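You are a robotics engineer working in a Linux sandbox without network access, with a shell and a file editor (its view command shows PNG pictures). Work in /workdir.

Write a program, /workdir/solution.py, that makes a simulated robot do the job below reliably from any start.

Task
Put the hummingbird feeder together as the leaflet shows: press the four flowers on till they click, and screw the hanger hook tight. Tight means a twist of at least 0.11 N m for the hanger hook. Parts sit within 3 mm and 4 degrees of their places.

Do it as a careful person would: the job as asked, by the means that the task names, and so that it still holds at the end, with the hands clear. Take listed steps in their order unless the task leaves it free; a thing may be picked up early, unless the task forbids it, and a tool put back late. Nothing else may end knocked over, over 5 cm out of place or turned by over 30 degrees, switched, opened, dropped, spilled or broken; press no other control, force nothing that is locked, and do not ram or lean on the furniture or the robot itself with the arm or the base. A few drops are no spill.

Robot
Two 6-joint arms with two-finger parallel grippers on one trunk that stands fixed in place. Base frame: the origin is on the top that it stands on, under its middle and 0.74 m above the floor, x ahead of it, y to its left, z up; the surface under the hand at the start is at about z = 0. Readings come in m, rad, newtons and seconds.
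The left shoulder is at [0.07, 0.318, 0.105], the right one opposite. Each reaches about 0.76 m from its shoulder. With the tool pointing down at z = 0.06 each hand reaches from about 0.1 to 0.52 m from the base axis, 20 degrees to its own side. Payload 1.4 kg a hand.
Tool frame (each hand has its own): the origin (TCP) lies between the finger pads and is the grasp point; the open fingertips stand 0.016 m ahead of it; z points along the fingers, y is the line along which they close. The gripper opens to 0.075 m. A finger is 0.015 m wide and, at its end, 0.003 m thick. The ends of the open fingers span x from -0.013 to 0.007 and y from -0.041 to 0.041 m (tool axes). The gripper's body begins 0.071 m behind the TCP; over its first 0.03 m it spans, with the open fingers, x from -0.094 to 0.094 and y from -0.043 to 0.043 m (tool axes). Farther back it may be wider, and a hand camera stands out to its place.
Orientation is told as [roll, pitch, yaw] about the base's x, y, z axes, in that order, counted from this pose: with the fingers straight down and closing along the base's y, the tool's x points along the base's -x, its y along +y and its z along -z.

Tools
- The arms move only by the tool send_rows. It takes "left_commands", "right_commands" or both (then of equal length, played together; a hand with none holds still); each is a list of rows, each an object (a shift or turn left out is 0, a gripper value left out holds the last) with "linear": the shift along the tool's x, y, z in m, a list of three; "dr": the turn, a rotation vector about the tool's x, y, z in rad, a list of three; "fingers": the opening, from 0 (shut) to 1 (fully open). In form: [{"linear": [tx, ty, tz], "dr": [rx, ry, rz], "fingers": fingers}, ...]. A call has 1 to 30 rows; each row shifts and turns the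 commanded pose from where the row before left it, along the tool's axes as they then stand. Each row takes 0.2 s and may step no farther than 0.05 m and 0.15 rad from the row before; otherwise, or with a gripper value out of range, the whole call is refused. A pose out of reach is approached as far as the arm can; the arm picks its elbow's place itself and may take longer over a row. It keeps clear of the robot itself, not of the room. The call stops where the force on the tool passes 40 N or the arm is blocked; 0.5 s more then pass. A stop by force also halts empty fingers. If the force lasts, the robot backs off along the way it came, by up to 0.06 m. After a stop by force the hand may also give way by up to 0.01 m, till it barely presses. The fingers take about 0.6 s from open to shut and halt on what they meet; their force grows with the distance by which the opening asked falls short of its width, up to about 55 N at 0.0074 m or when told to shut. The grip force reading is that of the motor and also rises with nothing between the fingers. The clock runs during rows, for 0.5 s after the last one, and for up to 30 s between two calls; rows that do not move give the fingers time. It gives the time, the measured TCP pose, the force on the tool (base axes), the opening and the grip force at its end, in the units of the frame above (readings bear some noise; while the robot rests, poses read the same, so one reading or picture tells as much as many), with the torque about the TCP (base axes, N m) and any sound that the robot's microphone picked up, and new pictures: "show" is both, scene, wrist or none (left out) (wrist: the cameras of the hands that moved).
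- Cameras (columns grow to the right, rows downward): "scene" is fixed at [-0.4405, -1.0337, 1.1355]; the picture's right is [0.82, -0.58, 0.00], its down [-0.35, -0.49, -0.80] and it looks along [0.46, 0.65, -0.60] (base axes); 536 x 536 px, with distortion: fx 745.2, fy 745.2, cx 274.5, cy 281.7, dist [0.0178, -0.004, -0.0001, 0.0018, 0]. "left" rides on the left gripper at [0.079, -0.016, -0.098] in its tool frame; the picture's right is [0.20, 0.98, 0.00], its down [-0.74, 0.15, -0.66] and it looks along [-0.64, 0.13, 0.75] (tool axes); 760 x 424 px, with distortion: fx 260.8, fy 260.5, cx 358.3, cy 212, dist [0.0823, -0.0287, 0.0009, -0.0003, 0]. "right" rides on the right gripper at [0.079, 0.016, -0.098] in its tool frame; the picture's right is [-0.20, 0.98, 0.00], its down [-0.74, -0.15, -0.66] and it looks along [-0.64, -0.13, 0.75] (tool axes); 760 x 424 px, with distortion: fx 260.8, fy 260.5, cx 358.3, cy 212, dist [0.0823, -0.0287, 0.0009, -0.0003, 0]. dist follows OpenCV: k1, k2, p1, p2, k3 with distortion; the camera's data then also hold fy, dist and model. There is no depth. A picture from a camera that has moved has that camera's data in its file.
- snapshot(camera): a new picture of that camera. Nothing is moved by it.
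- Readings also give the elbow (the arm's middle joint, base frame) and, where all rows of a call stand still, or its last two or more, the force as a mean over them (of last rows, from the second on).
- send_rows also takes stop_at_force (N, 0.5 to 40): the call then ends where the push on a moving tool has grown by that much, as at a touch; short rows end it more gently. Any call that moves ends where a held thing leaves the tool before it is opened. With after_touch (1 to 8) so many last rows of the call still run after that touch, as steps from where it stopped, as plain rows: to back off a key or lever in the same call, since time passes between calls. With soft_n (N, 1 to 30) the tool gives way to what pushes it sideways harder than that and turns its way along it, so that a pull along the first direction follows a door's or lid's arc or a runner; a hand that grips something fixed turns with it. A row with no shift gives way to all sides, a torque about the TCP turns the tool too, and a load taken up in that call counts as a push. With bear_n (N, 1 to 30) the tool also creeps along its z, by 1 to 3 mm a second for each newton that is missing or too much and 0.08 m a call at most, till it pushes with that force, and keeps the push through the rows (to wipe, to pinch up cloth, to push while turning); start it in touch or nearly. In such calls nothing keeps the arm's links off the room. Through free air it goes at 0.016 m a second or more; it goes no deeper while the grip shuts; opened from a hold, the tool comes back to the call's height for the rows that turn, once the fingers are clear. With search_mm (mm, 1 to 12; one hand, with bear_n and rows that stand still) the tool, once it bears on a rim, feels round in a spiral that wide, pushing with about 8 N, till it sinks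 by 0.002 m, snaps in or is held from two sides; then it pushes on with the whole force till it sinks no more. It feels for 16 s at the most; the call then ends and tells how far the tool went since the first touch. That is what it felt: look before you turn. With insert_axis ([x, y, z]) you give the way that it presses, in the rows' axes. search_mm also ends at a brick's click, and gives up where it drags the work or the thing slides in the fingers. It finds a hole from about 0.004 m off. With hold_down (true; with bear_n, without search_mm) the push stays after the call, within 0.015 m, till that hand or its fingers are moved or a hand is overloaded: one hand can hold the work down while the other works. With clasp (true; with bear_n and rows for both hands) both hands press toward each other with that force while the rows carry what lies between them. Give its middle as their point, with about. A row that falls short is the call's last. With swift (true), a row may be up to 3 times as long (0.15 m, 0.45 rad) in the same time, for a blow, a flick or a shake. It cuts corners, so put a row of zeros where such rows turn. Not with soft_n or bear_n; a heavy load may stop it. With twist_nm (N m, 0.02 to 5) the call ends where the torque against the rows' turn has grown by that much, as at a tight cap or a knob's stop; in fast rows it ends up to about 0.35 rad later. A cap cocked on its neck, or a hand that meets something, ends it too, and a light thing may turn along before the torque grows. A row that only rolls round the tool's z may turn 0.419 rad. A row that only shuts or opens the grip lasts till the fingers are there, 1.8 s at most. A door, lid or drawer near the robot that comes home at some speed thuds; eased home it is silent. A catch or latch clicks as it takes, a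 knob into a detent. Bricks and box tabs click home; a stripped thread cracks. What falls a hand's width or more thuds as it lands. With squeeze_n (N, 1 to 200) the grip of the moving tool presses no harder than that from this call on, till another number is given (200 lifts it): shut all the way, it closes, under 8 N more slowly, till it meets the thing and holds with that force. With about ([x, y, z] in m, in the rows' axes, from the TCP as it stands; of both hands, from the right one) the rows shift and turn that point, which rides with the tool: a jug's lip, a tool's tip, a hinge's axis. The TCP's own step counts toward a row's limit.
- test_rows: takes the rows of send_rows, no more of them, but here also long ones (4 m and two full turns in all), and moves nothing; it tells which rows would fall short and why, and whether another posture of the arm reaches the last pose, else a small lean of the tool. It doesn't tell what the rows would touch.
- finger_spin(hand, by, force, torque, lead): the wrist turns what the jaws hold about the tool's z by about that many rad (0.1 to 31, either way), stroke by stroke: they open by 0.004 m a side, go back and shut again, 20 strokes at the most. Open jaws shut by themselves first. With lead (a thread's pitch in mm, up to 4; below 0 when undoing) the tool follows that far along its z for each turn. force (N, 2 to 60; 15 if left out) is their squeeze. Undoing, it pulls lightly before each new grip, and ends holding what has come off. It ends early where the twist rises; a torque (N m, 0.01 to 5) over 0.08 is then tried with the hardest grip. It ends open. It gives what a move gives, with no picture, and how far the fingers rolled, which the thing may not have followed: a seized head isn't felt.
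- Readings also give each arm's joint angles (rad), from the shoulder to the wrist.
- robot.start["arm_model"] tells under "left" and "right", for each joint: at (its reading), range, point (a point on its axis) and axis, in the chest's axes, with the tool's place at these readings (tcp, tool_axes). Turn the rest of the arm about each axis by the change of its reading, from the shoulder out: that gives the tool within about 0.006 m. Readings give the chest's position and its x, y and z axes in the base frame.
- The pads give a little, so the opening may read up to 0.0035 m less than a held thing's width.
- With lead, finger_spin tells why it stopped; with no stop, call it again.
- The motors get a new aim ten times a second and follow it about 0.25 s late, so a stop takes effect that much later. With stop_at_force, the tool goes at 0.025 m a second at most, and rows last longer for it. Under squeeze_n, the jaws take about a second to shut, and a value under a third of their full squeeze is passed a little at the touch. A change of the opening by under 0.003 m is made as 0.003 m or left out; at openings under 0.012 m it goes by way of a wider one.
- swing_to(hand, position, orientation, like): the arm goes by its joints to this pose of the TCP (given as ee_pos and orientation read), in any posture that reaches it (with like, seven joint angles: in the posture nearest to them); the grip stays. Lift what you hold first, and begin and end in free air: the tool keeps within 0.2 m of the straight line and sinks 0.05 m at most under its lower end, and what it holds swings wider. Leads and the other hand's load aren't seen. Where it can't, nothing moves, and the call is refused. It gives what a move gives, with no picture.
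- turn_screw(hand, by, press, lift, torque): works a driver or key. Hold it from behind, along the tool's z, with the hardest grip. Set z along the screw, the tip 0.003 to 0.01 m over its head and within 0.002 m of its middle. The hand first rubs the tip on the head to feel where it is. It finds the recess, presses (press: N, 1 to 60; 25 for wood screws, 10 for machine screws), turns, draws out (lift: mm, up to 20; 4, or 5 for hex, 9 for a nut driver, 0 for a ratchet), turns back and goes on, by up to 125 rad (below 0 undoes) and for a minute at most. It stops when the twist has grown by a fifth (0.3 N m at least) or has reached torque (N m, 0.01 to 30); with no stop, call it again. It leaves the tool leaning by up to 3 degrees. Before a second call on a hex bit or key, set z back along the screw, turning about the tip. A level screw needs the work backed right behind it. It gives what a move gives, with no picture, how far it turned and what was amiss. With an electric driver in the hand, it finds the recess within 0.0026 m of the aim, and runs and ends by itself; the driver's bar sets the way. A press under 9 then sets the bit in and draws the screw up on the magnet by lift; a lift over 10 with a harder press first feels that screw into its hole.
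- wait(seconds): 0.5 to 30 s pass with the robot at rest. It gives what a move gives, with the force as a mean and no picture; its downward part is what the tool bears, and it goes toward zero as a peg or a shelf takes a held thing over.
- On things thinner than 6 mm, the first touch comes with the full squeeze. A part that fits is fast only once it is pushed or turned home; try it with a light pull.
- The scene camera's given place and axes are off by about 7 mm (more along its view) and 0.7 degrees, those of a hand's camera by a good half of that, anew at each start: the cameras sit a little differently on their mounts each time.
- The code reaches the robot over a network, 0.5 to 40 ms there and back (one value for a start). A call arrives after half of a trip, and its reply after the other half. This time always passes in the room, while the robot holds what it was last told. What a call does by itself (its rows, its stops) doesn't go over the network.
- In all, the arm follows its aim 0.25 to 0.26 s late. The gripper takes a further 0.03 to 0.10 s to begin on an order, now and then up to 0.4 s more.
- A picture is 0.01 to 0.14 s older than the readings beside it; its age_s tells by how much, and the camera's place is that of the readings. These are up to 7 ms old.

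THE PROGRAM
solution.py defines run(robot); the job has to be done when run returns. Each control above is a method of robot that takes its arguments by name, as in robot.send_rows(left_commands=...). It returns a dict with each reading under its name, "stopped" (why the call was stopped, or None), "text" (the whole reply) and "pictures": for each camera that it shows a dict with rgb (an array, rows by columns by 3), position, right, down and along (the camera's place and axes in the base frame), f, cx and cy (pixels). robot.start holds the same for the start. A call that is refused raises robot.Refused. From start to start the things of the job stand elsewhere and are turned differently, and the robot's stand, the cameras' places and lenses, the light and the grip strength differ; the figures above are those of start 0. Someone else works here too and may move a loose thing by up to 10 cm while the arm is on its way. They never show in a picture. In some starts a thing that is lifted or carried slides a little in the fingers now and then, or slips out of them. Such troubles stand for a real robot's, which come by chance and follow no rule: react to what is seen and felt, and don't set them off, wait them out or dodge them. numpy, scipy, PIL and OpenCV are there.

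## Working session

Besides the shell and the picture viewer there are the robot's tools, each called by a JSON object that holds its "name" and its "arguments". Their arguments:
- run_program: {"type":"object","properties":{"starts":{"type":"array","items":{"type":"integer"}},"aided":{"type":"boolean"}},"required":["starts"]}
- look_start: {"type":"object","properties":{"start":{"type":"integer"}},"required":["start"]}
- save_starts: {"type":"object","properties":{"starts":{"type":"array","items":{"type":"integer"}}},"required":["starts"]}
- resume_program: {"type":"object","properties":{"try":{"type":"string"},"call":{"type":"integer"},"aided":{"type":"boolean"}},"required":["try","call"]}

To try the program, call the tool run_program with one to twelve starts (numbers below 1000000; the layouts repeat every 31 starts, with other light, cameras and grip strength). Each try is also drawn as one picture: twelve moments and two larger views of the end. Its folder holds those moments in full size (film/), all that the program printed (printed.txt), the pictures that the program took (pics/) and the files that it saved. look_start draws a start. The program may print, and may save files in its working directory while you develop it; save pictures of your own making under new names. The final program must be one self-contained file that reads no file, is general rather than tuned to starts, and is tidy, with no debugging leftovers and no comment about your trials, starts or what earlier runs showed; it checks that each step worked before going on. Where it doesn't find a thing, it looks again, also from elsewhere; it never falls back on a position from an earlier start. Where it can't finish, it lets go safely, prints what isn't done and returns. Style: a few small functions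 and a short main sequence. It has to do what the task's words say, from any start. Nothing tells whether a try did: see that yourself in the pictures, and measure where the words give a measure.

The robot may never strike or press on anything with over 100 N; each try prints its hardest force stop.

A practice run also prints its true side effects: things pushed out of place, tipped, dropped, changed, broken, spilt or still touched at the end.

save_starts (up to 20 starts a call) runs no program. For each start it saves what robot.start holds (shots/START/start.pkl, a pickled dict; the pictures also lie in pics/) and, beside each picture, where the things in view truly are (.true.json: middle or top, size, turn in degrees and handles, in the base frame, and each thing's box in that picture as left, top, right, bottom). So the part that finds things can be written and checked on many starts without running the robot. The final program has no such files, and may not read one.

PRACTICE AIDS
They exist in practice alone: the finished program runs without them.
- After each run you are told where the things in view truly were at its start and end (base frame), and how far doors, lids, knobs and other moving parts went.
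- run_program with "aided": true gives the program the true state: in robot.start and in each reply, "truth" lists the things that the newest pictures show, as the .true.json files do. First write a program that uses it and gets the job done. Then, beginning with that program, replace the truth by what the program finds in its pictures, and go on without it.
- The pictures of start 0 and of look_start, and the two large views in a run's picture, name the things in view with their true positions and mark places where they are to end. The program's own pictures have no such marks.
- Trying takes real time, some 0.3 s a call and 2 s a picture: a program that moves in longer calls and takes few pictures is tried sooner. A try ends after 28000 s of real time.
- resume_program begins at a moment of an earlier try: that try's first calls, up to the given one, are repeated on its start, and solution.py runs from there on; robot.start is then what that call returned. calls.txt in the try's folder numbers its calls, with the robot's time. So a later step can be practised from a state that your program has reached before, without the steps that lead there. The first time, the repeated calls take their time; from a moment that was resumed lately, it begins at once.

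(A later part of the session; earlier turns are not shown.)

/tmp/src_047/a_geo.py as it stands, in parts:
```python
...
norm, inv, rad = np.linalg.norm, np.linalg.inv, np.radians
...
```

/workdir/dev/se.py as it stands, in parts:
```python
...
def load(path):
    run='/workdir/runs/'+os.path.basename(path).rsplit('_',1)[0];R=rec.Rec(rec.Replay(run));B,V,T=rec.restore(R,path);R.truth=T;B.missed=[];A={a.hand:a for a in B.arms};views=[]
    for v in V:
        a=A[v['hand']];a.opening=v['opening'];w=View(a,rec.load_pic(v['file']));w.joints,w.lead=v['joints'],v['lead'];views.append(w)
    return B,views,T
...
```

```bash
cd /workdir && python - <<'E'
import cv2,numpy as np,glob,json,os
def pics(run):
    P=sorted([f for f in glob.glob(f'runs/{run}/pics/*.png') if not os.path.basename(f).startswith('000')],key=lambda f:int(os.path.basename(f).split('_')[0]))
    S=[l.split() for l in open(f'runs/{run}/calls.txt') if 'snapshot' in l]
    return [(f,s[0]) for f,s in zip(P,S)]
def crop(f,p,tag,r=75):
    d=json.load(open(f[:-4]+'.json'));v=np.array(p)-d['position'];z=v@d['along']
    if z<.03 or np.linalg.norm(v)>.3: return None
    u,w=d['cx']+d['f']*(v@d['right'])/z,d['cy']+d['f']*(v@d['down'])/z
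    if not(0<u<760 and 0<w<424): return None
    im=cv2.copyMakeBorder(cv2.imread(f),r,r,r,r,0)[int(w):int(w)+2*r,int(u):int(u)+2*r];im=cv2.resize(im,(200,200),interpolation=cv2.INTER_CUBIC);cv2.putText(im,tag,(3,14),0,.5,(0,255,0));return im
A=[c for f,n in pics('049_start265') if int(n)<520 for c in [crop(f,(.135,-.261,.008),n,60)] if c is not None][:18]
B=[c for f,n in pics('049_start271') if 380<int(n)<480 for c in [crop(f,(.545,.593,.008),'b'+n,130)] if c is not None][:6]
I=A+[0*A[0]]*(-len(A)%6)+B+[0*A[0]]*(-len(B)%6)
cv2.imwrite('/tmp/m.png',np.vstack([np.hstack(I[k:k+6]) for k in range(0,len(I),6)]))
E
awk '$1>135 && $1<330 {k=$4; if(k==p) c++; else {if(p) printf "%s%s ", substr(p,1,2), (c>1?c:""); if(k=="snapshot") printf "[%s] ",$1; c=1; p=k}}' runs/049_start265/calls.txt
```

```text
se wa [138] sn se11 wa [151] sn te5 se te5 se2 wa3 [168] sn se sw2 se3 sw2 se te se2 te5 se wa [188] sn se7 te6 se wa [204] sn se4 sw2 se sw2 se sw2 se te se te41 sw se sw se2 wa2 [268] sn se wa2 [272] sn se wa3 [277] sn se wa [280] sn se wa [283] sn se2 wa2 [288] sn se wa2 [292] sn se wa [295] sn se wa [298] sn se2 wa2 [303] sn se wa3 [308] sn se wa [311] sn se wa2 [315] sn se wa [318] sn se2 wa2 [323] sn se wa2 [327] sn se 
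```

View /tmp/m.png

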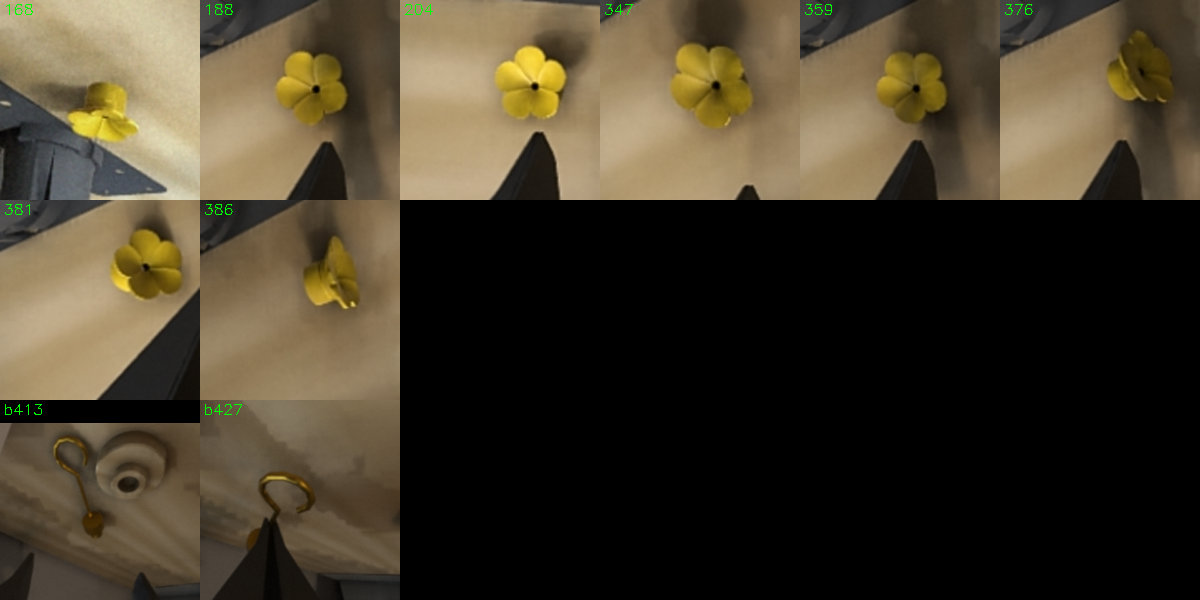

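```bash
cd /workdir; cat src/f_bench.py; cat src/g_task.py
```

```text
# ---------------------------------------------------------------- the bench and all that is on it

SWEEPS = [[[rad(turn), *lift, 1.35, 1.65] for turn in there] + [[rad(turn), *lift, 1.79, -1.65] for turn in back]
          for lift, there, back in (((-.6, 1.7, 1.35), (-60, -25, 10, 45, 80), (85, 42, -2, -45)),      # near the base
                                    ((0, 1.1, 1.45), (-55, -20, 20, 60), (65, 25, -15, -50)))]          # farther out
KIT = (RING, COVER, FLOWER, FLOWER, FLOWER, FLOWER, MOAT, HOOK)
SPINS = np.array([spun(rad(angle)) for angle in range(0, 360, 15)])
HOVER, CLEAR = .05, .022
PADS = np.array([-.002, 0, .008])       # where the fingers pinch
ROLL = np.array([-.044, 0, -.065])      # where the wrist's roll axis leaves the palm
HOOK_GRASPS = [*((HOOK.grip, along, .011, [0]) for along in (.06, .075, .045)),      # grip, place, depth, skews
               (Grip(.003, .0245, .045, .3), .019, .008, [0]),
               (Grip(.003, .003, .027, 1.4), .058, .011, [0, -12, 12, -24, 24]),
               (Grip(.003, .003, .055, 1.5), .058, .011, [0, -22, 22, -44, 44])]
SWEEP, SLACK = 1.57, .28                # the wrist's roll each way, and how far the hook's loop trails it


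@dataclass(eq=False)
class Part:
    shape: Shape
    pose: np.ndarray
    track: list         # its sightings since it last moved
    failed: tuple = ()  # the grips with which it did not come along

    def points(self):
        return apply(self.pose, np.concatenate(self.shape.pieces))


@dataclass
class Plan:
    cost: float
    arm: Arm = None
    grip: Grip = None
    pitch: float = 0
    grasp: np.ndarray = None    # the tool's pose where it takes the part
    release: np.ndarray = None  # and where it lets go of it


def pinch(place, yaw, pitch, tips):
    """The tool's pose with its pads at a place, leaning about the line along which they close."""
    axes = rot(yaw * UP) @ DOWN @ rot((0, -pitch, 0))
    height = tips + .008 * np.cos(pitch) + .0084 * abs(np.sin(pitch))
    return pose(np.r_[place[:2], height] - axes @ PADS, axes)


def astride(arm, top, rolls):
    """Postures with the hand as upright as can be and the middle of its palm, where it rolls, at a place."""
    turns = [rot(bearing(top - arm.base) * UP) @ DOWN @ rot((0, -lean, 0)) for lean in rad(range(7))]
    joints = arm.reach(np.array([pose(top - axes @ ROLL, axes) for axes in turns]))
    return np.array([np.r_[joints[np.isfinite(joints[:, 0]).argmax(), :5], -arm.side * roll] for roll in rolls])


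def grasps(part, pitch):
    """Ways to take a part: grips, each with poses of the tool that leave the part sitting alike in the hand."""
    frame, grip = part.pose, part.shape.grip
    if part.shape is HOOK:
        return [(grip, [pinch(place, bearing(side * frame[:, 2]) + skew, pitch, max(grip.tips, place[2] - depth))
                        for skew in rad(skews)])
                for grip, along, depth, skews in HOOK_GRASPS for place in [apply(frame, along * UP)]
                for side in (-1, 1)]
    if part.shape is STANDING:
        groups = [[(apply(frame, .09 * UP), bearing(side * frame[:, 0]))] for side in (1, -1)]
    elif part.shape is RING:
        gaps = bearing(frame[:, 0]) + rad(np.arange(22.5, 360, 45))
        groups = [[(frame[:3, 3] + .0955 * heading(at), at + side) for at in gaps] for side in rad((90, -90))]
    else:
        groups = [[(frame[:3, 3], yaw) for yaw in rad(range(0, 360, 15))]]
    return [(grip, [pinch(place, yaw, pitch, grip.tips) for place, yaw in group]) for group in groups]


def raise_map(heights, pieces):
    for piece in pieces:
        corners = cv2.convexHull(np.int32((piece - GRID[0, 0])[:, 1::-1] / CELL * 16))
        heights = np.maximum(heights, cv2.fillConvexPoly(0 * heights, corners, float(piece[:, 2].max()), 8, 4))
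    return heights


def crowding(points, heights):
    """How near each of these sets of points comes to the table and to things on it."""
    near = sum(weight * np.maximum(np.nanmax(on_grid(grown(heights, cells), points) - points[..., 2], 1), 0)
               for cells, weight in ((0, 60), (2, 20), (5, 5)))
    return near + 1000 * np.maximum(.001 - points[..., 2].min(1), 0)


class Bench:
    """What is known of the table, the parts and the arms."""

    def __init__(self, robot):
        self.robot, self.arms = robot, []
        self.arms += [Arm(robot, hand, self.arms) for hand in ('left', 'right')]
        self.parts, self.tracks, self.fitted, self.tight = [], [], [], False
        self.missed = []        # shapes and poses at which a close look found nothing
        self.clutter, self.table = np.zeros(GRID.shape[:2], np.float32), False

    def part(self, *shapes):
        """The loose part of such a shape that lies nearest to an arm's base, where there is least room."""
        parts = [part for part in self.parts if part.shape in shapes]
        if not parts:
            raise Trouble(f'the {shapes[0].name} is not to be seen')
        return min(parts, key=lambda part: min(norm(part.pose[:3, 3] - arm.base) for arm in self.arms))

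    @property
    def feeder(self):
        return self.parts[0]

    def sweep(self, arm, postures):
        """Views from those of the postures that are neither over anything tall nor far to the side of the parts."""
        views, tools = [], arm.chain(np.array(postures))[0]
        free = on_grid(self.clutter, apply(tools, arm.bulk())).max(1) < .15
        free &= arm.side * tools[:, 1, 3] < max([.51] + [arm.side * part.pose[1, 3] for part in self.parts])
        with suppress(Stop):
            for posture in np.array(postures)[free]:
                arm.follow([posture], 1.3)
                views.append(View(arm))
        arm.follow([np.r_[arm.joints[0], REST[1:4], arm.joints[4:]], REST], 1.3)
        return views

    def survey(self):
        """Look all over the table with both hands, and again from elsewhere if a part is not found."""
        views, tracks, self.clutter = [], self.tracks, 0 * self.clutter
        for arm in self.arms:
            arm.relax()
            arm.follow([np.r_[arm.joints[0], REST[1:]]])
        for postures in SWEEPS:
            for arm in self.arms:
                views += self.sweep(arm, postures)
                arm.mount = find_mount([view for view in views if view.arm is arm])
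            for view in views:
                view.hidden = view.arm.screen()
            self.tracks = [*tracks]
            self.study(views)
            if self.parts:
                self.chart(views)
            sure = [part for part in self.parts if support(part.track) > (.3 if part.shape.name == HOOK.name else 1)]
            if len(sure) + len(self.fitted) > len(KIT) and not self.missed:
                break
        if not self.parts:
            raise Trouble('the dish is not to be seen')

    def chart(self, views):
        """Map the clutter, and the part of the table that is known to bear things."""
        taken = self.heights(clutter=False) > 0
        for part in self.parts:
            taken |= (norm(GRID - part.pose[:3, 3], axis=2) < part.shape.radius) & (part.shape is not HOOK)
        self.clutter, hull = find_clutter(views, taken), cv2.convexHull(np.argwhere(taken | self.table)[:, ::-1])
        self.table = cv2.fillConvexPoly(np.uint8(taken), hull, 1) > 0

    def make_way(self, arm):
        """Draw the other arm back."""
        for other in self.arms:
            if other is not arm and abs(other.joints - REST).max() > .2:
                self.travel(other, REST)

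    def travel(self, arm, joints, **options):
        """Take an arm to a posture, with its hand and load passing over the other parts."""
        points = arm.bulk(arm.opening)
        hang = max(-(points @ tool[2, :3]).min() for tool in arm.chain(np.array([arm.joints, joints]))[0])
        top = max([TIP] + [part.points()[:, 2].max() for part in self.parts if part is not arm.load])
        arm.travel(joints, top + CLEAR + hang, **options)

    def study(self, views):
        """Find the feeder and the parts that are still to go on it, the large ones first; learn the arms' errors."""
        def check(seen, height):
            guess, doubt = grounded(seen.shape, seen.pose()), on_table(seen.shape, .012, height)
            others = [view for view in views if view.joints is not seen.joints]
            return rank([seen] + [view.locate(seen.shape, guess, doubt, (0,)) for view in others])

        def worth(track):
            nuts = [(FLOWER, part.track[0].pose() @ pose(.019 * UP)) for part in self.parts if part.shape is HOOK]
            best, doubts = track[0], self.missed + nuts     # the hook's nut looks much like a flower
            misses = sum(norm((best.pose() - at)[:2, 3]) < .03 for shape, at in doubts if shape is best.shape)
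            return sum(seen.quality ** 10 for seen in track) / 30 ** misses

        def find(kind, height, within):
            shapes, count = [kind] + [STANDING] * (kind is HOOK), wanted.count(kind)
            tracks = group([seen for view in views for shape in shapes for seen in view.search(shape, height)], within)
            tracks = [track if support(track) > 1.5 else check(track[0], height) for track in tracks[:count + 3]]
            print('   ', kind.name, [round(support(t), 2) for t in tracks])  # DEV
            tracks = sorted((track for track in tracks if support(track) > .2), key=worth, reverse=True)[:count]
            self.tracks += tracks * (kind is not HOOK)
            return [Part(track[0].shape, None, track) for track in tracks]

        def settle():
            calibrate(self.arms, self.tracks)
            print('found', [(p.shape.name[-4:], round(float(support(p.track)), 1)) for p in self.parts])  # DEV
            for part in self.parts:
                part.pose = grounded(part.shape, part.track[0].pose())

        wanted, self.parts = [assembly(self.fitted) if self.fitted else DISH, *KIT[len(self.fitted):]], []
        self.parts += find(wanted[0], .015, .1)
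        if not self.parts:
            return
        self.parts += [part for kind in (RING, COVER) if kind in wanted for part in find(kind, .015, .1)]
        settle()
        views = [view.without(self.feeder) for view in views]
        for kind in filter(wanted.count, (HOOK, FLOWER, MOAT)):
            self.parts += find(kind, .003, .025)
        settle()

    def join(self, part, seat):
        """Count a part to the feeder, whose frame is squared to the base anew."""
        feeder, turn = self.feeder, spun(bearing(self.feeder.pose[:, 0]))
        self.fitted = [(shape, turn @ at) for shape, at in self.fitted]
        self.fitted.append((part.shape, pose(apply(turn, seat[:3, 3])) @ spun(bearing(part.pose[:, 0]))))
        self.parts.remove(part)
        for arm in self.arms:
            arm.barred = []
        feeder.shape = assembly(self.fitted)
        feeder.pose = pose((part if part.shape in (RING, COVER) else feeder).pose[:3, 3] * [1, 1, 0])

    def heights(self, *skip, clutter=True):
        """How high things stand on each cell of the table, with some room over the rod's tip."""
        robot = [box((-37, 37), (-109, 109), [70]) + arm.base for arm in self.arms]
        robot += [lathe((50, 60)), lathe((20, 300))]
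        parts = [apply(part.pose, piece) for part in self.parts if part not in skip for piece in part.shape.pieces]
        parts += [apply(self.feeder.pose, lathe((4.7, 104)))] * (self.feeder not in skip)
        return raise_map(self.clutter * clutter, robot + parts)

    def effort(self, arm, tools, rise, openings, heights):
        """How hard it is for an arm to bring its tool straight down to each of these poses."""
        joints, costs = arm.reach(np.array([tools, raised(tools, rise)])), np.full(len(tools), np.inf)
        able = np.isfinite(joints).all((0, 2))
        if able.any():
            joints, points = joints[:, able], hand(arm.side, *openings)
            costs[able] = (crowding(np.concatenate([apply(tools[able], points), arm.wrist(joints[0])], 1), heights)
                           + (np.maximum(*(arm.cramp(postures, points) for postures in joints)) / .009) ** 2
                           + ((.05 / arm.margin(joints)) ** 2 + .03 * joints[..., 5] ** 2 + .1 * joints[..., 1] ** 2
                              + (.45 / joints[..., 2]) ** 4).max(0))
        return costs

    def awkward(self, arm):
        """How hard it is for an arm to roll its hand over the feeder."""
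        postures = astride(arm, apply(self.feeder.pose, (TIP + CROWN) * UP), np.linspace(-SWEEP, SWEEP + SLACK, 12))
        if np.isnan(postures).any():
            return np.inf
        tools, points = arm.model(postures)[0], arm.bulk()
        costs = crowding(apply(tools, points), self.heights(self.feeder)) + 100 * arm.cramp(postures, points)
        return costs.max() + 20 * norm(tools[6, :2, 2])

    def plan(self, part, goals, rise, toll=0, pitches=range(-20, 50, 10), lean=2):
        """The easiest way to take a part and to lower it by rise onto one of the goals, each with its toll."""
        heights, best = self.heights(part), Plan(np.inf)
        for pitch in sorted(rad(pitches), key=abs):
            for grip, tools in grasps(part, pitch):
                tools, shutting = np.array(tools), np.linspace(grip.width, grip.gape, 4)
                swept = [piece for opening in shutting for piece in jaws(opening)[:4]]
                if part.shape is HOOK:
                    swept += [apply(inv(tools[0]) @ raised(part.pose, .003), np.outer((.01, .03, .09, .115), UP))]
                least = 3 * crowding(apply(tools, np.concatenate(swept)), heights) + lean * pitch ** 2
                least += grip.toll + part.failed.count(grip)
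                for arm in self.arms if least.min() + np.min(toll) < best.cost else ():
                    costs = least + self.effort(arm, tools, HOVER, shutting[::3], heights)
                    grasp, cost = tools[costs.argmin()], costs.min()
                    if cost + np.min(toll) < best.cost:
                        releases = goals @ inv(part.pose) @ tools[0]
                        costs = cost + toll + self.effort(arm, releases, rise, shutting[::3], heights)
                        if costs.min() < best.cost:
                            best = Plan(costs.min(), arm, grip, pitch, grasp, releases[costs.argmin()])
        return best

    def homes(self):
        """The arms that have the feeder within easy reach, or else the nearest one."""
        ranges = [norm(arm.base - self.feeder.pose[:3, 3]) for arm in self.arms]
        return [arm for arm, far in zip(self.arms, ranges) if far <= max(min(ranges), .345)]

    def room(self, part):
        """The toll for putting a part on each cell of the table, by how little room it has there."""
        heights = self.heights(part)
        room = distance(heights == 0) - part.shape.radius
        if part is self.feeder:
            room = np.minimum(distance(heights == 0) + .02, distance(heights < .2) - .08) - RING.radius
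< truncated lines 273-332 >
...e)
                     if seen.quality > .5 and norm(seen.pose()[:2, 3] - guess[:2, 3]) < .12 + 2 * part.shape.radius
                     and all(norm(seen.pose()[:2, 3] - at) > .02 for at in others)]
            seen = max([seen, *found], key=lambda seen: seen.share)
        found = seen.share > (.5 if part is self.feeder else .6) and seen.quality > .3
        if found:
            self.note(part, view, seen)
        return found


def centre(part):
    return apply(part.pose, (part.shape is HOOK) * .055 * UP)


def grounded(shape, frame):
    """The nearest pose in which a part lies on the table."""
    if shape is HOOK:
        return raised(frame, np.clip(apply(frame, .019 * UP)[2], .0124, .023) - apply(frame, .019 * UP)[2])
    return pose(frame[:3, 3] * [1, 1, 0], rot(bearing(frame[:, 0]) * UP))


# ---------------------------------------------------------------- picking and placing

NUDGES = [.001 * max(k - 1, 0) ** .5 * heading(2.4 * k) for k in range(18)]


def inspect(arm, view):
    """Find the load, which may have slid down, in a view and hide it there; returns how well it matches."""
    shape, tool = arm.load.shape, arm.tool
    doubt = spread(tool, (.003, .002, .0015), [.003] * 3 if shape in (FLOWER, MOAT, STANDING) else (.03, .06, .03))
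    fits = [view.locate(shape, raised(tool @ arm.held, -slid), doubt, None if shape in (FLOWER, HOOK) else (0,))
            for slid in (0, .008, .016)]
    seen = max(fits, key=lambda seen: seen.share + .13 * (seen is fits[0]))
    print('   held', round(seen.share, 2), (1000 * gap(arm.held, arm.mount @ seen.frame)).round(1))  # DEV
    keep(view, 'held%.0f' % (100 * seen.share))  # DEV
    if seen.share > .4:
        arm.held = arm.mount @ seen.frame
    view.hidden = arm.screen(arm.cargo())
    return seen.share


def glance(arm):
    """A view from the hand, in which a load is checked."""
    view = View(arm)
    if arm.load:
        if not arm.holds():
            raise Slip(f'the {arm.load.shape.name} slipped')
        inspect(arm, view)
    return view


def outlooks(bench, arm, part, tool):
    """Views of a part from several vantages near a tool pose."""
    for joints in filter(arm.allows, bench.vantages(arm, part, tool)):
        with suppress(Stop):
            bench.travel(arm, joints, opening=None if arm.load else .075)
            yield glance(arm)


def look(bench, arm, part, tool):
    """Find a part from near a tool pose; the hook together with the ring, on which it may lie."""
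    view = None
    for view in outlooks(bench, arm, part, tool):
        for other in bench.parts:
            if part.shape is HOOK and other.shape is RING:
                bench.spot(other, view)
        if bench.spot(part, view):
            return view
    if view is None:
        raise Trouble(f'there is no way to look at the {part.shape.name}')
    bench.missed.append((part.shape, part.pose))
    raise Trouble(f'the {part.shape.name} is not where it was')


def lower(arm, tool, beyond=.004, step=.01, lag=.0055):
    """Lower the tool in steps to a little beyond a pose, or till it lags; returns by how much it misses the pose."""
    drift, start = np.zeros(3), gap(tool, arm.tool)[2]
    for height in np.linspace(start, -beyond, 2 + int(max(start + beyond, 0) / step))[1:]:
        bias = arm.bias
        with suppress(Stop):
            arm.move(pose(height * UP - drift) @ tool, .3)
        miss = gap(raised(tool, height), arm.tool)[:3]
        tell(arm, 'down %.0f' % (1000 * height), raised(tool, height))  # DEV
        if miss[2] > .002:
            arm.bias = bias
        if miss[2] > lag:
            break
        drift += miss * [.4, .4, 0]
    return miss + height * UP


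def approach(arm, part, grasp, grip):
    """Bring the open fingers down round a part; if they do not get there, that posture is barred.

    The hook's thin shank is easily passed over, so they go deeper if it is seen low or has been missed.
    """
    joints, sunk = arm.reach(grasp), max(grounded(part.shape, part.pose)[2, 3] - part.pose[2, 3] - .002, 0)
    deeper = min(sunk + .003 * len(part.failed), .012) * (part.shape is HOOK)
    with suppress(Stop):
        arm.move(raised(grasp, .04), opening=grip.gape)
        if lower(arm, grasp, deeper, .017)[2] < .004 - deeper or lower(arm, grasp, deeper + .003, lag=.013)[2] < .011:
            return True
        arm.move(raised(grasp, HOVER))
    arm.barred.append(joints)
    return False


def seize(arm, part, grasp, grip):
    """Shut the fingers on a part and lift it; tells whether it came along."""
    arm.hold = grip
    arm.grip(0)
    tell(arm, 'shut', grasp, part)  # DEV
    if arm.holds():
        tool, skew = arm.tool, wrap(bearing(arm.tool[:, 1]) + rad(90) - bearing(part.pose[:, 2]), np.pi)
        place = turned(part.pose, skew, apply(tool, PADS)) if part.shape is HOOK else part.pose
        arm.load, arm.held, arm.source, part.track = part, inv(tool) @ place, tool, []
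        arm.move(raised(grasp, .02), .4)
        if inspect(arm, View(arm)) < .3:
            lower(arm, tool, 0)
            arm.load = None
    if not arm.load:
        arm.grip(grip.gape)
    arm.move(raised(grasp, HOVER))
    return arm.load is part


def feasible(bench, part, planner):
    """The planner's first plan whose postures the arm can take."""
    for _ in range(40):
        plan = planner()
        if plan.arm is None:
            break
        print(' take', part.shape.name, plan.arm.hand, 'cost %.2f pitch %.0f' % (plan.cost, np.degrees(plan.pitch)), plan.arm.reach(plan.grasp).round(2), plan.grip.gape)  # DEV
        bench.make_way(plan.arm)
        if all(map(plan.arm.allows, plan.arm.reach(np.array([plan.grasp, raised(plan.grasp, HOVER), plan.release])))):
            return plan
    raise Trouble(f'the {part.shape.name} is out of reach')


def take(bench, part, planner):
    """Pick a part up as the planner says, after a close look at it; returns the plan."""
    for leeway in np.linspace(.01, .04, 8):
        plan = feasible(bench, part, planner)
        look(bench, plan.arm, part, raised(plan.grasp, HOVER))
        tools = [tool for grip, tools in grasps(part, plan.pitch) if grip is plan.grip for tool in tools]
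        grasp = min(tools, key=lambda tool: apart(tool, plan.grasp))
        if apart(grasp, plan.grasp) < leeway:
            if approach(plan.arm, part, grasp, plan.grip) and seize(plan.arm, part, grasp, plan.grip):
                return plan
            part.failed += (plan.grip,)
    raise Trouble(f'there is no way to take the {part.shape.name}')


def let_go(arm, rise):
    part, arm.load = arm.load, None
    arm.grip(max(arm.hold.gape, part.shape.grip.gape))
    part.pose = arm.tool @ arm.held
    arm.move(raised(arm.tool, rise))


def set_down(bench, arm, release):
    """Carry the load to a place on the table, given by the tool's pose there."""
    part = arm.load
    bench.travel(arm, arm.reach(raised(release, HOVER)))
    glance(arm)
    if part.shape.name == HOOK.name:
        part.shape = STANDING if (arm.tool @ arm.held)[2, 2] > .7 else HOOK
    lower(arm, grounded(part.shape, arm.tool @ arm.held) @ inv(arm.held), .003, .017)
    let_go(arm, HOVER + .05 * (part.shape is STANDING))
    part.pose = grounded(part.shape, part.pose)


def shift(bench, part):
    """Move a part to a better place on the table."""
    plan = take(bench, part, lambda: bench.plan_shift(part))
    set_down(bench, plan.arm, plan.release)


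def fetch(bench, part, planner):
    """Pick a part up as the planner says, after moving it nearer if need be."""
    for bearable in (1, 2.5, 6):
        if planner().cost < max(bearable, .8 * bench.plan_shift(part).cost + .8):
            break
        shift(bench, part)
    return take(bench, part, planner)


def stand(bench, hook):
    """Stand the lying hook up on the table, so that it can be taken from above."""
    plan = fetch(bench, hook, lambda: bench.plan_shift(hook, stand=True))
    set_down(bench, plan.arm, plan.release)


def fouls(part, other, reach):
    """Whether a part comes this near to the middle of the bands of a ring round the other."""
    outward = norm((part.points() - other.pose[:3, 3])[:, :2], axis=1) - .083
    return outward.min() < reach and outward.max() > -reach


def make_room(bench):
    """Move the hook off the ring, what lies where the ring is to go, and the feeder if it stands badly."""
    feeder, loose = bench.feeder, [part for part in bench.parts[1:] if part.shape is not RING]
    for ring in [part for part in bench.parts if part.shape is RING]:
        for part in loose:
            if fouls(part, feeder, .022) or part.shape is HOOK and fouls(part, ring, .011):
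                shift(bench, part)
    trouble = min(map(bench.awkward, bench.arms)) + 10 * any(fouls(part, feeder, .018) for part in loose)
    if not bench.fitted:
        trouble += 200 * bench.clutter[norm(GRID - feeder.pose[:3, 3], axis=2) < RING.radius].max()
    print(' awkward %.1f' % trouble)  # DEV
    if trouble > 1.5 and len(bench.fitted) <= KIT.index(MOAT) and bench.plan_shift(feeder).cost < min(trouble, 10):
        shift(bench, feeder)


# ---------------------------------------------------------------- putting parts on the feeder

TWIRL = np.linspace(.1, .7, 7)       # the hook's first turn, in rad


def upright(frame, on):
    """The pose at the origin of another and along its z that is otherwise turned like this one."""
    return on @ spun(2 * np.arctan2(*Rotation.from_matrix(on[:3, :3].T @ frame[:3, :3]).as_quat()[2:]))


def press(arm):
    """Press down ever harder, till something clicks."""
    joints, aim, tool, clicks = arm.joints, arm.aim, arm.tool, arm.clicks
    with suppress(Stop):
        for force in (10, 16, 21, 26):
            arm.send(np.linspace(arm.aim, arm.strain(joints, force), 4)[1:], rest=2)
            tell(arm, 'press %d' % force, tool)  # DEV
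            push = norm(arm.reply[arm.hand + '_contact_force'])
            if arm.clicks > clicks or norm(gap(tool, arm.tool)[:3]) > .01 or push > 31:
                break
        arm.send(np.linspace(arm.aim, aim, 4)[1:])


def seats(bench, shape):
    """The free places for a part, in the feeder's frame."""
    places = [rim.mean(0)[:2] for rim in ports(bench.fitted)] if shape is FLOWER else [(0, 0)]
    return [pose((*place, shape.seat[0])) for place in places]


def sight(bench, arm):
    """Look at the load over the feeder; returns where it is from the feeder's foot."""
    bench.spot(bench.feeder, glance(arm), .004)
    return apply(inv(bench.feeder.pose), (arm.tool @ arm.held)[:3, 3])


def start_thread(bench, arm):
    """Give the held hook a first turn on the rod; tells whether a light pull then takes the feeder along."""
    feeder, offset = bench.feeder, sight(bench, arm)
    print('   offset', (1000 * offset).round(1))  # DEV
    if norm(offset[:2]) > .004:
        return False
    axis = (arm.tool @ arm.held)[:3, 3]
    path = arm.reach(np.array([raised(turned(arm.tool, -angle, axis), -.002) for angle in TWIRL]))
    arm.follow(path[arm.margin(path) > .1], .6)
    sight(bench, arm)
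    tool = arm.tool
    tell(arm, 'turned', tool)  # DEV
    arm.move(raised(tool, .012), .4)
    view = glance(arm)
    seen = max((view.locate(feeder.shape, guess, on_table(feeder.shape, .003, .003), (0,))
                for guess in (feeder.pose, arm.tool @ inv(tool) @ feeder.pose)), key=lambda seen: seen.share)
    rise = gap(feeder.pose, seen.pose())[2]
    tell(arm, 'pulled %.1f rise %.1f share %.2f' % (1000 * gap(tool, arm.tool)[2], 1000 * rise, seen.share), tool)  # DEV
    if rise < gap(tool, arm.tool)[2] / 2:
        return False
    lower(arm, tool, .002)
    return True


def goes_on(bench, arm, tool, leeway):
    """Lower the load onto its seat; tells whether it is on, and by how much the tool misses its pose."""
    clicks, miss = arm.clicks, lower(arm, tool)
    if arm.load.shape is STANDING:
        return start_thread(bench, arm), miss
    if arm.load.shape is FLOWER:
        if miss[2] < leeway:
            press(arm)
        return arm.clicks > clicks, miss
    return miss[2] < .0055 and norm(miss[:2]) < .005, miss


def offer(bench, part):
    """Fetch a part and put it on its seat; returns the arm, which still holds it, and the seat."""
    def planner():
        goals = np.concatenate([feeder.pose @ seat @ SPINS for seat in seats(bench, part.shape)])
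        return bench.plan(part, goals, TIP + CLEAR - floor, lean=4)

    def goal(height):
        return upright(plan.release @ arm.held, feeder.pose @ raised(seat, height - floor)) @ inv(arm.held)

    feeder, (floor, entry) = bench.feeder, part.shape.seat
    plan = fetch(bench, part, planner)
    arm = plan.arm
    seat = min(seats(bench, part.shape), key=lambda seat: norm((feeder.pose @ seat - plan.release @ arm.held)[:3, 3]))
    leeways = (.004,) if part.shape is STANDING else (.004, .0055, .007)        # a hook is better gripped anew
    for nudges, leeway in zip(np.reshape(NUDGES, (3, -1, 3)), leeways):
        look(bench, arm, feeder, goal(TIP + CLEAR))
        arm.move(goal(TIP + CLEAR))
        drift = np.zeros(3)
        for nudge in nudges:
            arm.move(pose(nudge - drift) @ goal(entry + .014), .4)
            sight(bench, arm)
            done, miss = goes_on(bench, arm, pose(nudge - drift) @ goal(floor), leeway)
            if done:
                return arm, seat
            drift += (miss - drift) * [.5, .5, 0]
            arm.move(raised(arm.tool, .008), .4)
        arm.move(goal(TIP + CLEAR), .4)
    raise Trouble(f'the {part.shape.name} does not go on')


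def confirm(bench, arm, part, seat):
    """See that a part sits on its seat, from several sides if need be; returns the view that shows it."""
    feeder, doubt = bench.feeder, spread(np.eye(4), (.002, .002, .003), [.03] * 3)
    feeder.track = []
    arm.grip(.075)
    for view in chain([View(arm)], outlooks(bench, arm, feeder, arm.tool)):
        if part.shape not in (RING, COVER):
            bench.spot(feeder, view, .008)
        seen = view.locate(part.shape, upright(part.pose, feeder.pose @ seat), doubt, (0,))
        keep(view, 'placed')  # DEV
        place = seen.pose()
        print('   placed', part.shape.name, round(seen.share, 2), (1000 * (place - feeder.pose @ seat)[:3, 3]).round(1), 'tilt', np.degrees(place[:2, 2]).round(1))  # DEV
        if seen.share > .4 and norm(gap(feeder.pose @ seat, place)[:3]) < .008 and norm(place[:2, 2]) < rad(6):
            part.pose = place
            return view
    raise Trouble(f'the {part.shape.name} does not sit right')


def fit_on(bench, shape):
    """Put the next part on the feeder."""
    part = bench.part(shape, *[STANDING] * (shape is HOOK))
    if part.shape is HOOK:
        stand(bench, part)
    arm, seat = offer(bench, part)
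    let_go(arm, max(HOVER, TIP + .01 - shape.seat[0]))
    view = confirm(bench, arm, part, seat)
    bench.join(part, seat)
    bench.spot(bench.feeder, view, .004)
    tell(arm, 'done', arm.tool, part)  # DEV
```

```bash
cd /workdir; cat /tmp/cmp2.py; cat dev/mk.sh; cat dev/ed.py; cat src/h_screw.py
```

```text
import sys;sys.path.insert(0,'/workdir/dev')
from pl import *
import core
def one(d):
    B=ck(d,'ck_p7.pkl');h=B.part(HOOK,STANDING);o=os.path.basename(d)+' L%d'%(int(d.split('start')[1])%31)
    if int(d.split('start')[1])%31 in (12,23):
        T=[t for l in B.robot.r.log for t in l[2].get('truth',[]) if t['name']=='hook block'][0]
        o+=' block clutter %.3f frac %.2f'%((c:=B.clutter[norm(GRID-np.r_[T['centre'][:2],0],axis=2)<.028]).max(),(c>0).mean())
    a=B.plan_shift(h);b=B.plan_shift(h,True);o+=f' shift {show(a,h)} | stand {show(b,h)}'
    if d.endswith('1046'):
        h.pose=pose((.0044,.010,-.005))@h.pose;o+='\n    after spot: '+show(B.plan_shift(h,True),h);h.pose=pose((.004,.005,0))@h.pose;o+=' || '+show(B.plan_shift(h,True),h)
    return o
if __name__=='__main__':
    import multiprocessing as mp
    R={}
    for d in sorted(glob.glob('/workdir/runs/03[7-9]_start*')+glob.glob('/workdir/runs/04*_start*')):
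        if os.path.exists(d+'/ck_p7.pkl'):
            L=int(d.split('start')[1])%31
            R[(L,d if L in(12,23) and '/04' in d else '')]=d
    with mp.Pool(2) as P:
        for l in P.imap(one,[R[k] for k in sorted(R)]): print(l,flush=True)
#!/bin/bash
# builds the self-contained program
cd /workdir; python - <<'P'
import sys; sys.path.insert(0,'dev')
import rec
open('solution.py','w').write(rec.source(dev=False).rstrip()+'\n')
P
python -m py_compile solution.py && wc solution.py; python -m pyflakes solution.py 2>&1 | head; awk 'length>120' solution.py | wc -l
def sub(f,a,b,n=1):
    f='/workdir/src/'+f if '/' not in f else f
    s=open(f).read();assert a in s,(f,a);open(f,'w').write(s.replace(a,b,n))
def between(f,a,b,new):
    f='/workdir/src/'+f if '/' not in f else f
    s=open(f).read();i=s.index(a);j=s.index(b,i) if b else len(s);open(f,'w').write(s[:i]+new+s[j:])
# ---------------------------------------------------------------- screwing the hook tight

PITCH, RUN = .001, 7        # the thread's pitch, and the half turns for which it runs free
TIGHT = .25                 # N m beyond the wrist's friction; over twice what is asked


def roll(arm, posture):
    """Roll the hand with the hook's loop between its fingers; the loop may knock about in them."""
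    for _ in range(5):
        try:
            return arm.follow([posture], rest=2)
        except Slip:
            pass


def tighten(arm, force, twists):
    """Hold the feeder down by the hook's top and roll on in small steps; tells whether the hook is tight.

    The readings gather in twists. The first ones tell the wrist's friction; as they scatter, the two highest count.
    """
    lower(arm, raised(arm.tool, -.006), .008, .004)
    aim = arm.strain(arm.joints, force, ROLL)
    arm.send(np.linspace(arm.aim, np.r_[aim[:5], arm.aim[5]], 4)[1:])
    for angle in np.arange(-arm.side * arm.joints[5], SWEEP + SLACK + .1, .09):
        try:
            arm.send([np.r_[aim[:5], -arm.side * angle]], rest=2)
        except Slip:
            print('   slip')  # DEV
            continue
        tell(arm, 'roll %.2f twist %.2f' % (angle, arm.twist()), arm.tool)  # DEV
        twists.append(arm.twist())
        if sum(sorted(twists)[-2:]) / 2 > np.clip(np.median(twists[:10]), .1, .2) + TIGHT:
            return True
    return False


def screw(bench):
    """Turn the hook by its loop, half a turn at a time, till it is tight."""
    def crown(stroke):
        return apply(feeder.pose, (HOOK.seat[0] + CROWN + .006 - PITCH * min(stroke, RUN + 1) / 2) * UP)

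    def beside(height):
        return pinch(crown(0), bearing(crown(0) - arm.base), rad(30), crown(0)[2] + height)

    feeder, arm, twists = bench.feeder, min(bench.arms, key=bench.awkward), []
    bench.make_way(arm)
    view = look(bench, arm, feeder, beside(.005))
    seen = view.locate(STANDING, feeder.pose @ bench.fitted[-1][1], spread(np.eye(4), [.002] * 3, [.01] * 3))
    keep(view, 'loop')  # DEV
    print('   loop', round(seen.quality, 2), np.degrees(bearing(seen.pose()[:, 0])).round())  # DEV
    arm.move(beside(.005))
    arm.move(beside(-.04))
    arm.follow(astride(arm, crown(0), [0]), .5)
    start = wrap(bearing(arm.tool[:, 0]) - bearing(seen.pose()[:, 0]), np.pi)
    for stroke in range(RUN + 8):
        first, last = astride(arm, crown(stroke), [start, SWEEP + SLACK])
        arm.follow([first])
        arm.grip(.013)
        arm.grip(.002)
        tell(arm, 'stroke %d' % stroke, arm.model(first)[0])  # DEV
        if stroke <= RUN:
            roll(arm, last)
            tell(arm, 'rolled %.2f' % arm.twist(), arm.model(last)[0])  # DEV
        else:
            bench.tight = tighten(arm, min(2 * stroke + 2, 26), twists)
            roll(arm, astride(arm, crown(stroke), [-arm.side * arm.joints[5] - .12])[0])
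        arm.grip(.075)
        if bench.tight:
            break
        bench.spot(feeder, View(arm))
        save(arm.robot, 's%d' % stroke, bench)  # DEV
        start = -SWEEP
    arm.follow(astride(arm, crown(0), [0]))
    arm.follow([arm.reach(beside(-.04))], .5)
    arm.move(beside(.02))
    if not bench.tight:
        raise Trouble('the hook does not get tight')


# ---------------------------------------------------------------- the job

ATTEMPTS = 5        # at any one stage of the job


def withdraw(bench):
    """Put back what a hand still holds, and draw the arms back."""
    for arm in bench.arms:
        arm.barred = []
        if arm.load and arm.holds():
            set_down(bench, arm, arm.source)
        arm.load = None
        if abs(arm.joints - REST).max() > .2:
            arm.grip(.075)
            bench.travel(arm, REST)


def assemble(bench):
    """Look over the table, and do what is still to be done."""
    bench.survey()
    save(bench.robot, 'p%d' % len(bench.fitted), bench, report=True)  # DEV
    for shape in KIT[len(bench.fitted):]:
        make_room(bench)
        fit_on(bench, shape)
        save(bench.robot, 'p%d' % len(bench.fitted), bench)  # DEV
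    screw(bench)


def attempt(step, bench):
    """Take a step; tells whether it worked."""
    try:
        step(bench)
    except Exception as trouble:
        isinstance(trouble, (Trouble, bench.robot.Refused)) or __import__('traceback').print_exc(file=__import__('sys').stdout)  # DEV
        print(f'Trouble: {trouble}.')
        save(bench.robot, 'trouble', bench)  # DEV
        return False
    return True


def run(robot):
    bench, stages = Bench(robot), []
    while stages.count(len(bench.fitted)) < ATTEMPTS:
        attempt(assemble, bench)
        any(attempt(withdraw, bench) for _ in range(3))
        if bench.tight:
            return print('The feeder is put together.')
        stages.append(len(bench.fitted))
    undone = [f'fitting the {shape.name}' for shape in KIT[len(bench.fitted):]] + ['screwing the hook tight']
    print('Not done:', ', '.join(undone))
```

```bash
cd /workdir; sed -n 268,335p src/f_bench.py; cat dev/pl.py; ls runs | tail -30; cat runs/049_start271/printed.txt; cat runs/049_start265/printed.txt
```

```text
        heights = self.heights(part)
        room = distance(heights == 0) - part.shape.radius
        if part is self.feeder:
            room = np.minimum(distance(heights == 0) + .02, distance(heights < .2) - .08) - RING.radius
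        for other in self.parts:
            if other is not part and (other is self.feeder or other.shape is RING):
                room = np.minimum(room, norm(GRID - other.pose[:3, 3], axis=2) - RING.radius - part.shape.radius)
        return np.float32(.01 / np.maximum(room - .01, 1e-6))

    def plan_shift(self, part, stand=False):
        """The easiest way to move a part to a free place that suits an arm near the feeder."""
        bases, room = np.array([arm.base for arm in self.homes()]), self.room(part)
        places = GRID[::7, ::7][self.table[::7, ::7]]
        tolls = 30 * (norm(places - bases[:, None], axis=2) - .28) ** 2 + on_grid(room, places[None])
        cells = np.argsort(tolls.min(0))[:60]
        centred = np.eye(4) if stand else pose(-centre(part) * [1, 1, 0]) @ grounded(part.shape, part.pose)
        goals = np.concatenate([pose(place) @ SPINS @ centred for place in places[cells]])
        tolls = np.repeat(tolls[:, cells], len(SPINS), axis=1)
        if stand:
            return self.plan(part, goals, HOVER, tolls.min(0), (35,), 0)
        if part.shape is HOOK:
            outward = goals[:, :3, 3] - bases[:, None]
            tolls += 3 * np.maximum((goals[:, :3, 2] * outward).sum(2) / norm(outward, axis=2) + .7, 0) ** 2
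            tolls += on_grid(room, apply(goals, np.outer((.015, .1), UP))).max(1)
        return self.plan(part, goals, HOVER, tolls.min(0), range(-40, 60, 10))

    def vantages(self, arm, part, tool):
        """Postures near a tool pose from which a part is seen well, each from another side; the best first."""
        across = rot((bearing(tool[:, 1]) - rad(90)) * UP)
        tools = np.array([pose(across @ (-x, y, z)) @ tool @ pose(axes=rot((0, -lean, 0))) for y, x, (z, lean)
                          in product((-.12, -.06, 0, .06, .12), (-.04, 0, .04, .08), ((0, 0), (.04, 0), (.025, .2)))])
        eyes, clear = inv(tools @ arm.mount) @ part.pose, 1 - arm.screen(arm.cargo())
        clear[:15], clear[-15:] = 0, 0
        costs = [1.5 * apart(tool, other) + 3 * norm(gap(tool, other)[3:]) ** 2 for other in tools]
        costs += .5 * self.effort(arm, tools, 0, [.075], self.heights())
        features = [np.concatenate(pieces) for _, pieces in [*part.shape.layers, (None, part.shape.holes)] if pieces]
        for points in features:
            costs -= np.nan_to_num(sample(clear, arm.camera.project(apply(eyes, points)))).mean(1) / len(features)
        best = sorted((min(side, key=costs.item) for side in np.arange(len(tools)).reshape(5, -1)), key=costs.item)
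        print('   vantage', (gap(tool, tools[best[0]])[:3] @ across).round(3), costs[best[:3]].round(2))  # DEV
        return [arm.reach(tools[k]) for k in best[:3] if costs[k] < costs.min() + .7]

    def note(self, part, view, seen):
        """Take a sighting as a part's pose; learn from it if the part lies flat on the table."""
        if part.shape is not HOOK and (part.shape is not RING or seen.pose()[2, 3] < .01):
            if not part.track or norm((seen.pose() - part.track[-1].pose())[:2, 3]) > .02:
                part.track = []
                self.tracks.append(part.track)
            part.track.append(seen)
            calibrate(self.arms, self.tracks)
            seen = view.locate(part.shape, grounded(part.shape, seen.pose()), on_table(part.shape, .005, .002), (0,))
        part.pose = seen.pose()

    def spot(self, part, view, shift=.012):
        """Find a part in a view, where it was or, if it may have been shifted far, anywhere near."""
        guess, doubt = grounded(part.shape, part.pose), on_table(part.shape, shift, .004)
        guesses = [guess] + [pose(.01 * heading(angle)) @ guess for angle in range(6) if part.shape is DISH]
        seen = max((view.locate(part.shape, guess, doubt, (0,) if shift < .01 else None) for guess in guesses),
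                   key=lambda seen: seen.share)
        print('   spot', part.shape.name, round(seen.quality, 2), round(seen.share, 2), (1000 * (seen.pose() - part.pose)[:3, 3]).round(1))  # DEV
        keep(view, 'spot%.0f' % (100 * seen.quality))  # DEV
        if seen.share < .7 and shift > .01:
            others = [other.pose[:2, 3] for other in self.parts if other.shape is part.shape and other is not part]
            found = [seen for seen in (view if part is self.feeder else view.without(self.feeder)).search(part.shape)
                     if seen.quality > .5 and norm(seen.pose()[:2, 3] - guess[:2, 3]) < .12 + 2 * part.shape.radius
                     and all(norm(seen.pose()[:2, 3] - at) > .02 for at in others)]
            seen = max([seen, *found], key=lambda seen: seen.share)
        found = seen.share > (.5 if part is self.feeder else .6) and seen.quality > .3
"""offline plans for the hook at first checkpoints"""
import sys,glob,time,os;sys.path.insert(0,'/workdir/dev')
import rec
C=rec.build();from core import *
def ck(run,name='ck_p0.pkl'):
    R=rec.Rec(rec.Replay(run));B,=rec.restore(R,run+'/'+name)
    B.missed=[]
    for a in B.arms: a.clicks=0;a.barred=[]
    return B
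def show(p,h):
    if not p.arm: return 'none'
    along=apply(inv(h.pose),apply(p.grasp,PADS))[2]
    return f"{p.arm.hand[0]} c{p.cost:.2f} p{np.degrees(p.pitch):.0f} g{p.grip.gape*1e3:.0f} s{along*1e3:.0f} z{apply(p.grasp,PADS)[2]*1e3:.0f} skew{np.degrees(wrap(bearing(p.grasp[:,1])+rad(90)-bearing(h.pose[:,2]),np.pi)):.0f} el{p.arm.reach(p.grasp)[2]:.2f}"
def one(run):
    B=ck(run);H=[p for p in B.parts if p.shape is HOOK]
    if not H: return run+' no hook'
    h=H[0];t=time.process_time();a=B.plan_shift(h);t1=time.process_time();b=B.plan_shift(h,True);t2=time.process_time()
    return f"{os.path.basename(run)} r{min(norm(centre(h)[:2]-a.base[:2]) for a in B.arms):.2f} shift {show(a,h)} ({t1-t:.1f}s) | stand {show(b,h)} ({t2-t1:.1f}s)"
if __name__=='__main__':
    import multiprocessing as mp
    with mp.Pool(2) as P:
        for l in P.imap(one,[r for a in sys.argv[1:] for r in sorted(glob.glob(f'/workdir/runs/{a}')) if os.path.exists(r+'/ck_p0.pkl')]): print(l,flush=True)
047_start247
047_start248
047_start249
047_start250
047_start251
047_start252
048_start253
048_start254
048_start255
048_start256
048_start257
048_start258
048_start259
048_start260
048_start261
048_start262
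048_start263
048_start264
049_start265
049_start266
049_start267
049_start268
049_start269
049_start270
049_start271
049_start291
049_start296
049_start302
049_start322
049_start333
The feeder is put together.
Trouble: the feeder flower is out of reach.
Trouble: the feeder flower is not where it was.
Trouble: the feeder flower is not where it was.
Trouble: the feeder flower is not where it was.
Trouble: the feeder flower is not where it was.
Trouble: the feeder flower is not where it was.
Trouble: the feeder flower is not where it was.
Not done: fitting the feeder flower, fitting the ant moat, fitting the hanger hook, screwing the hook tight
```

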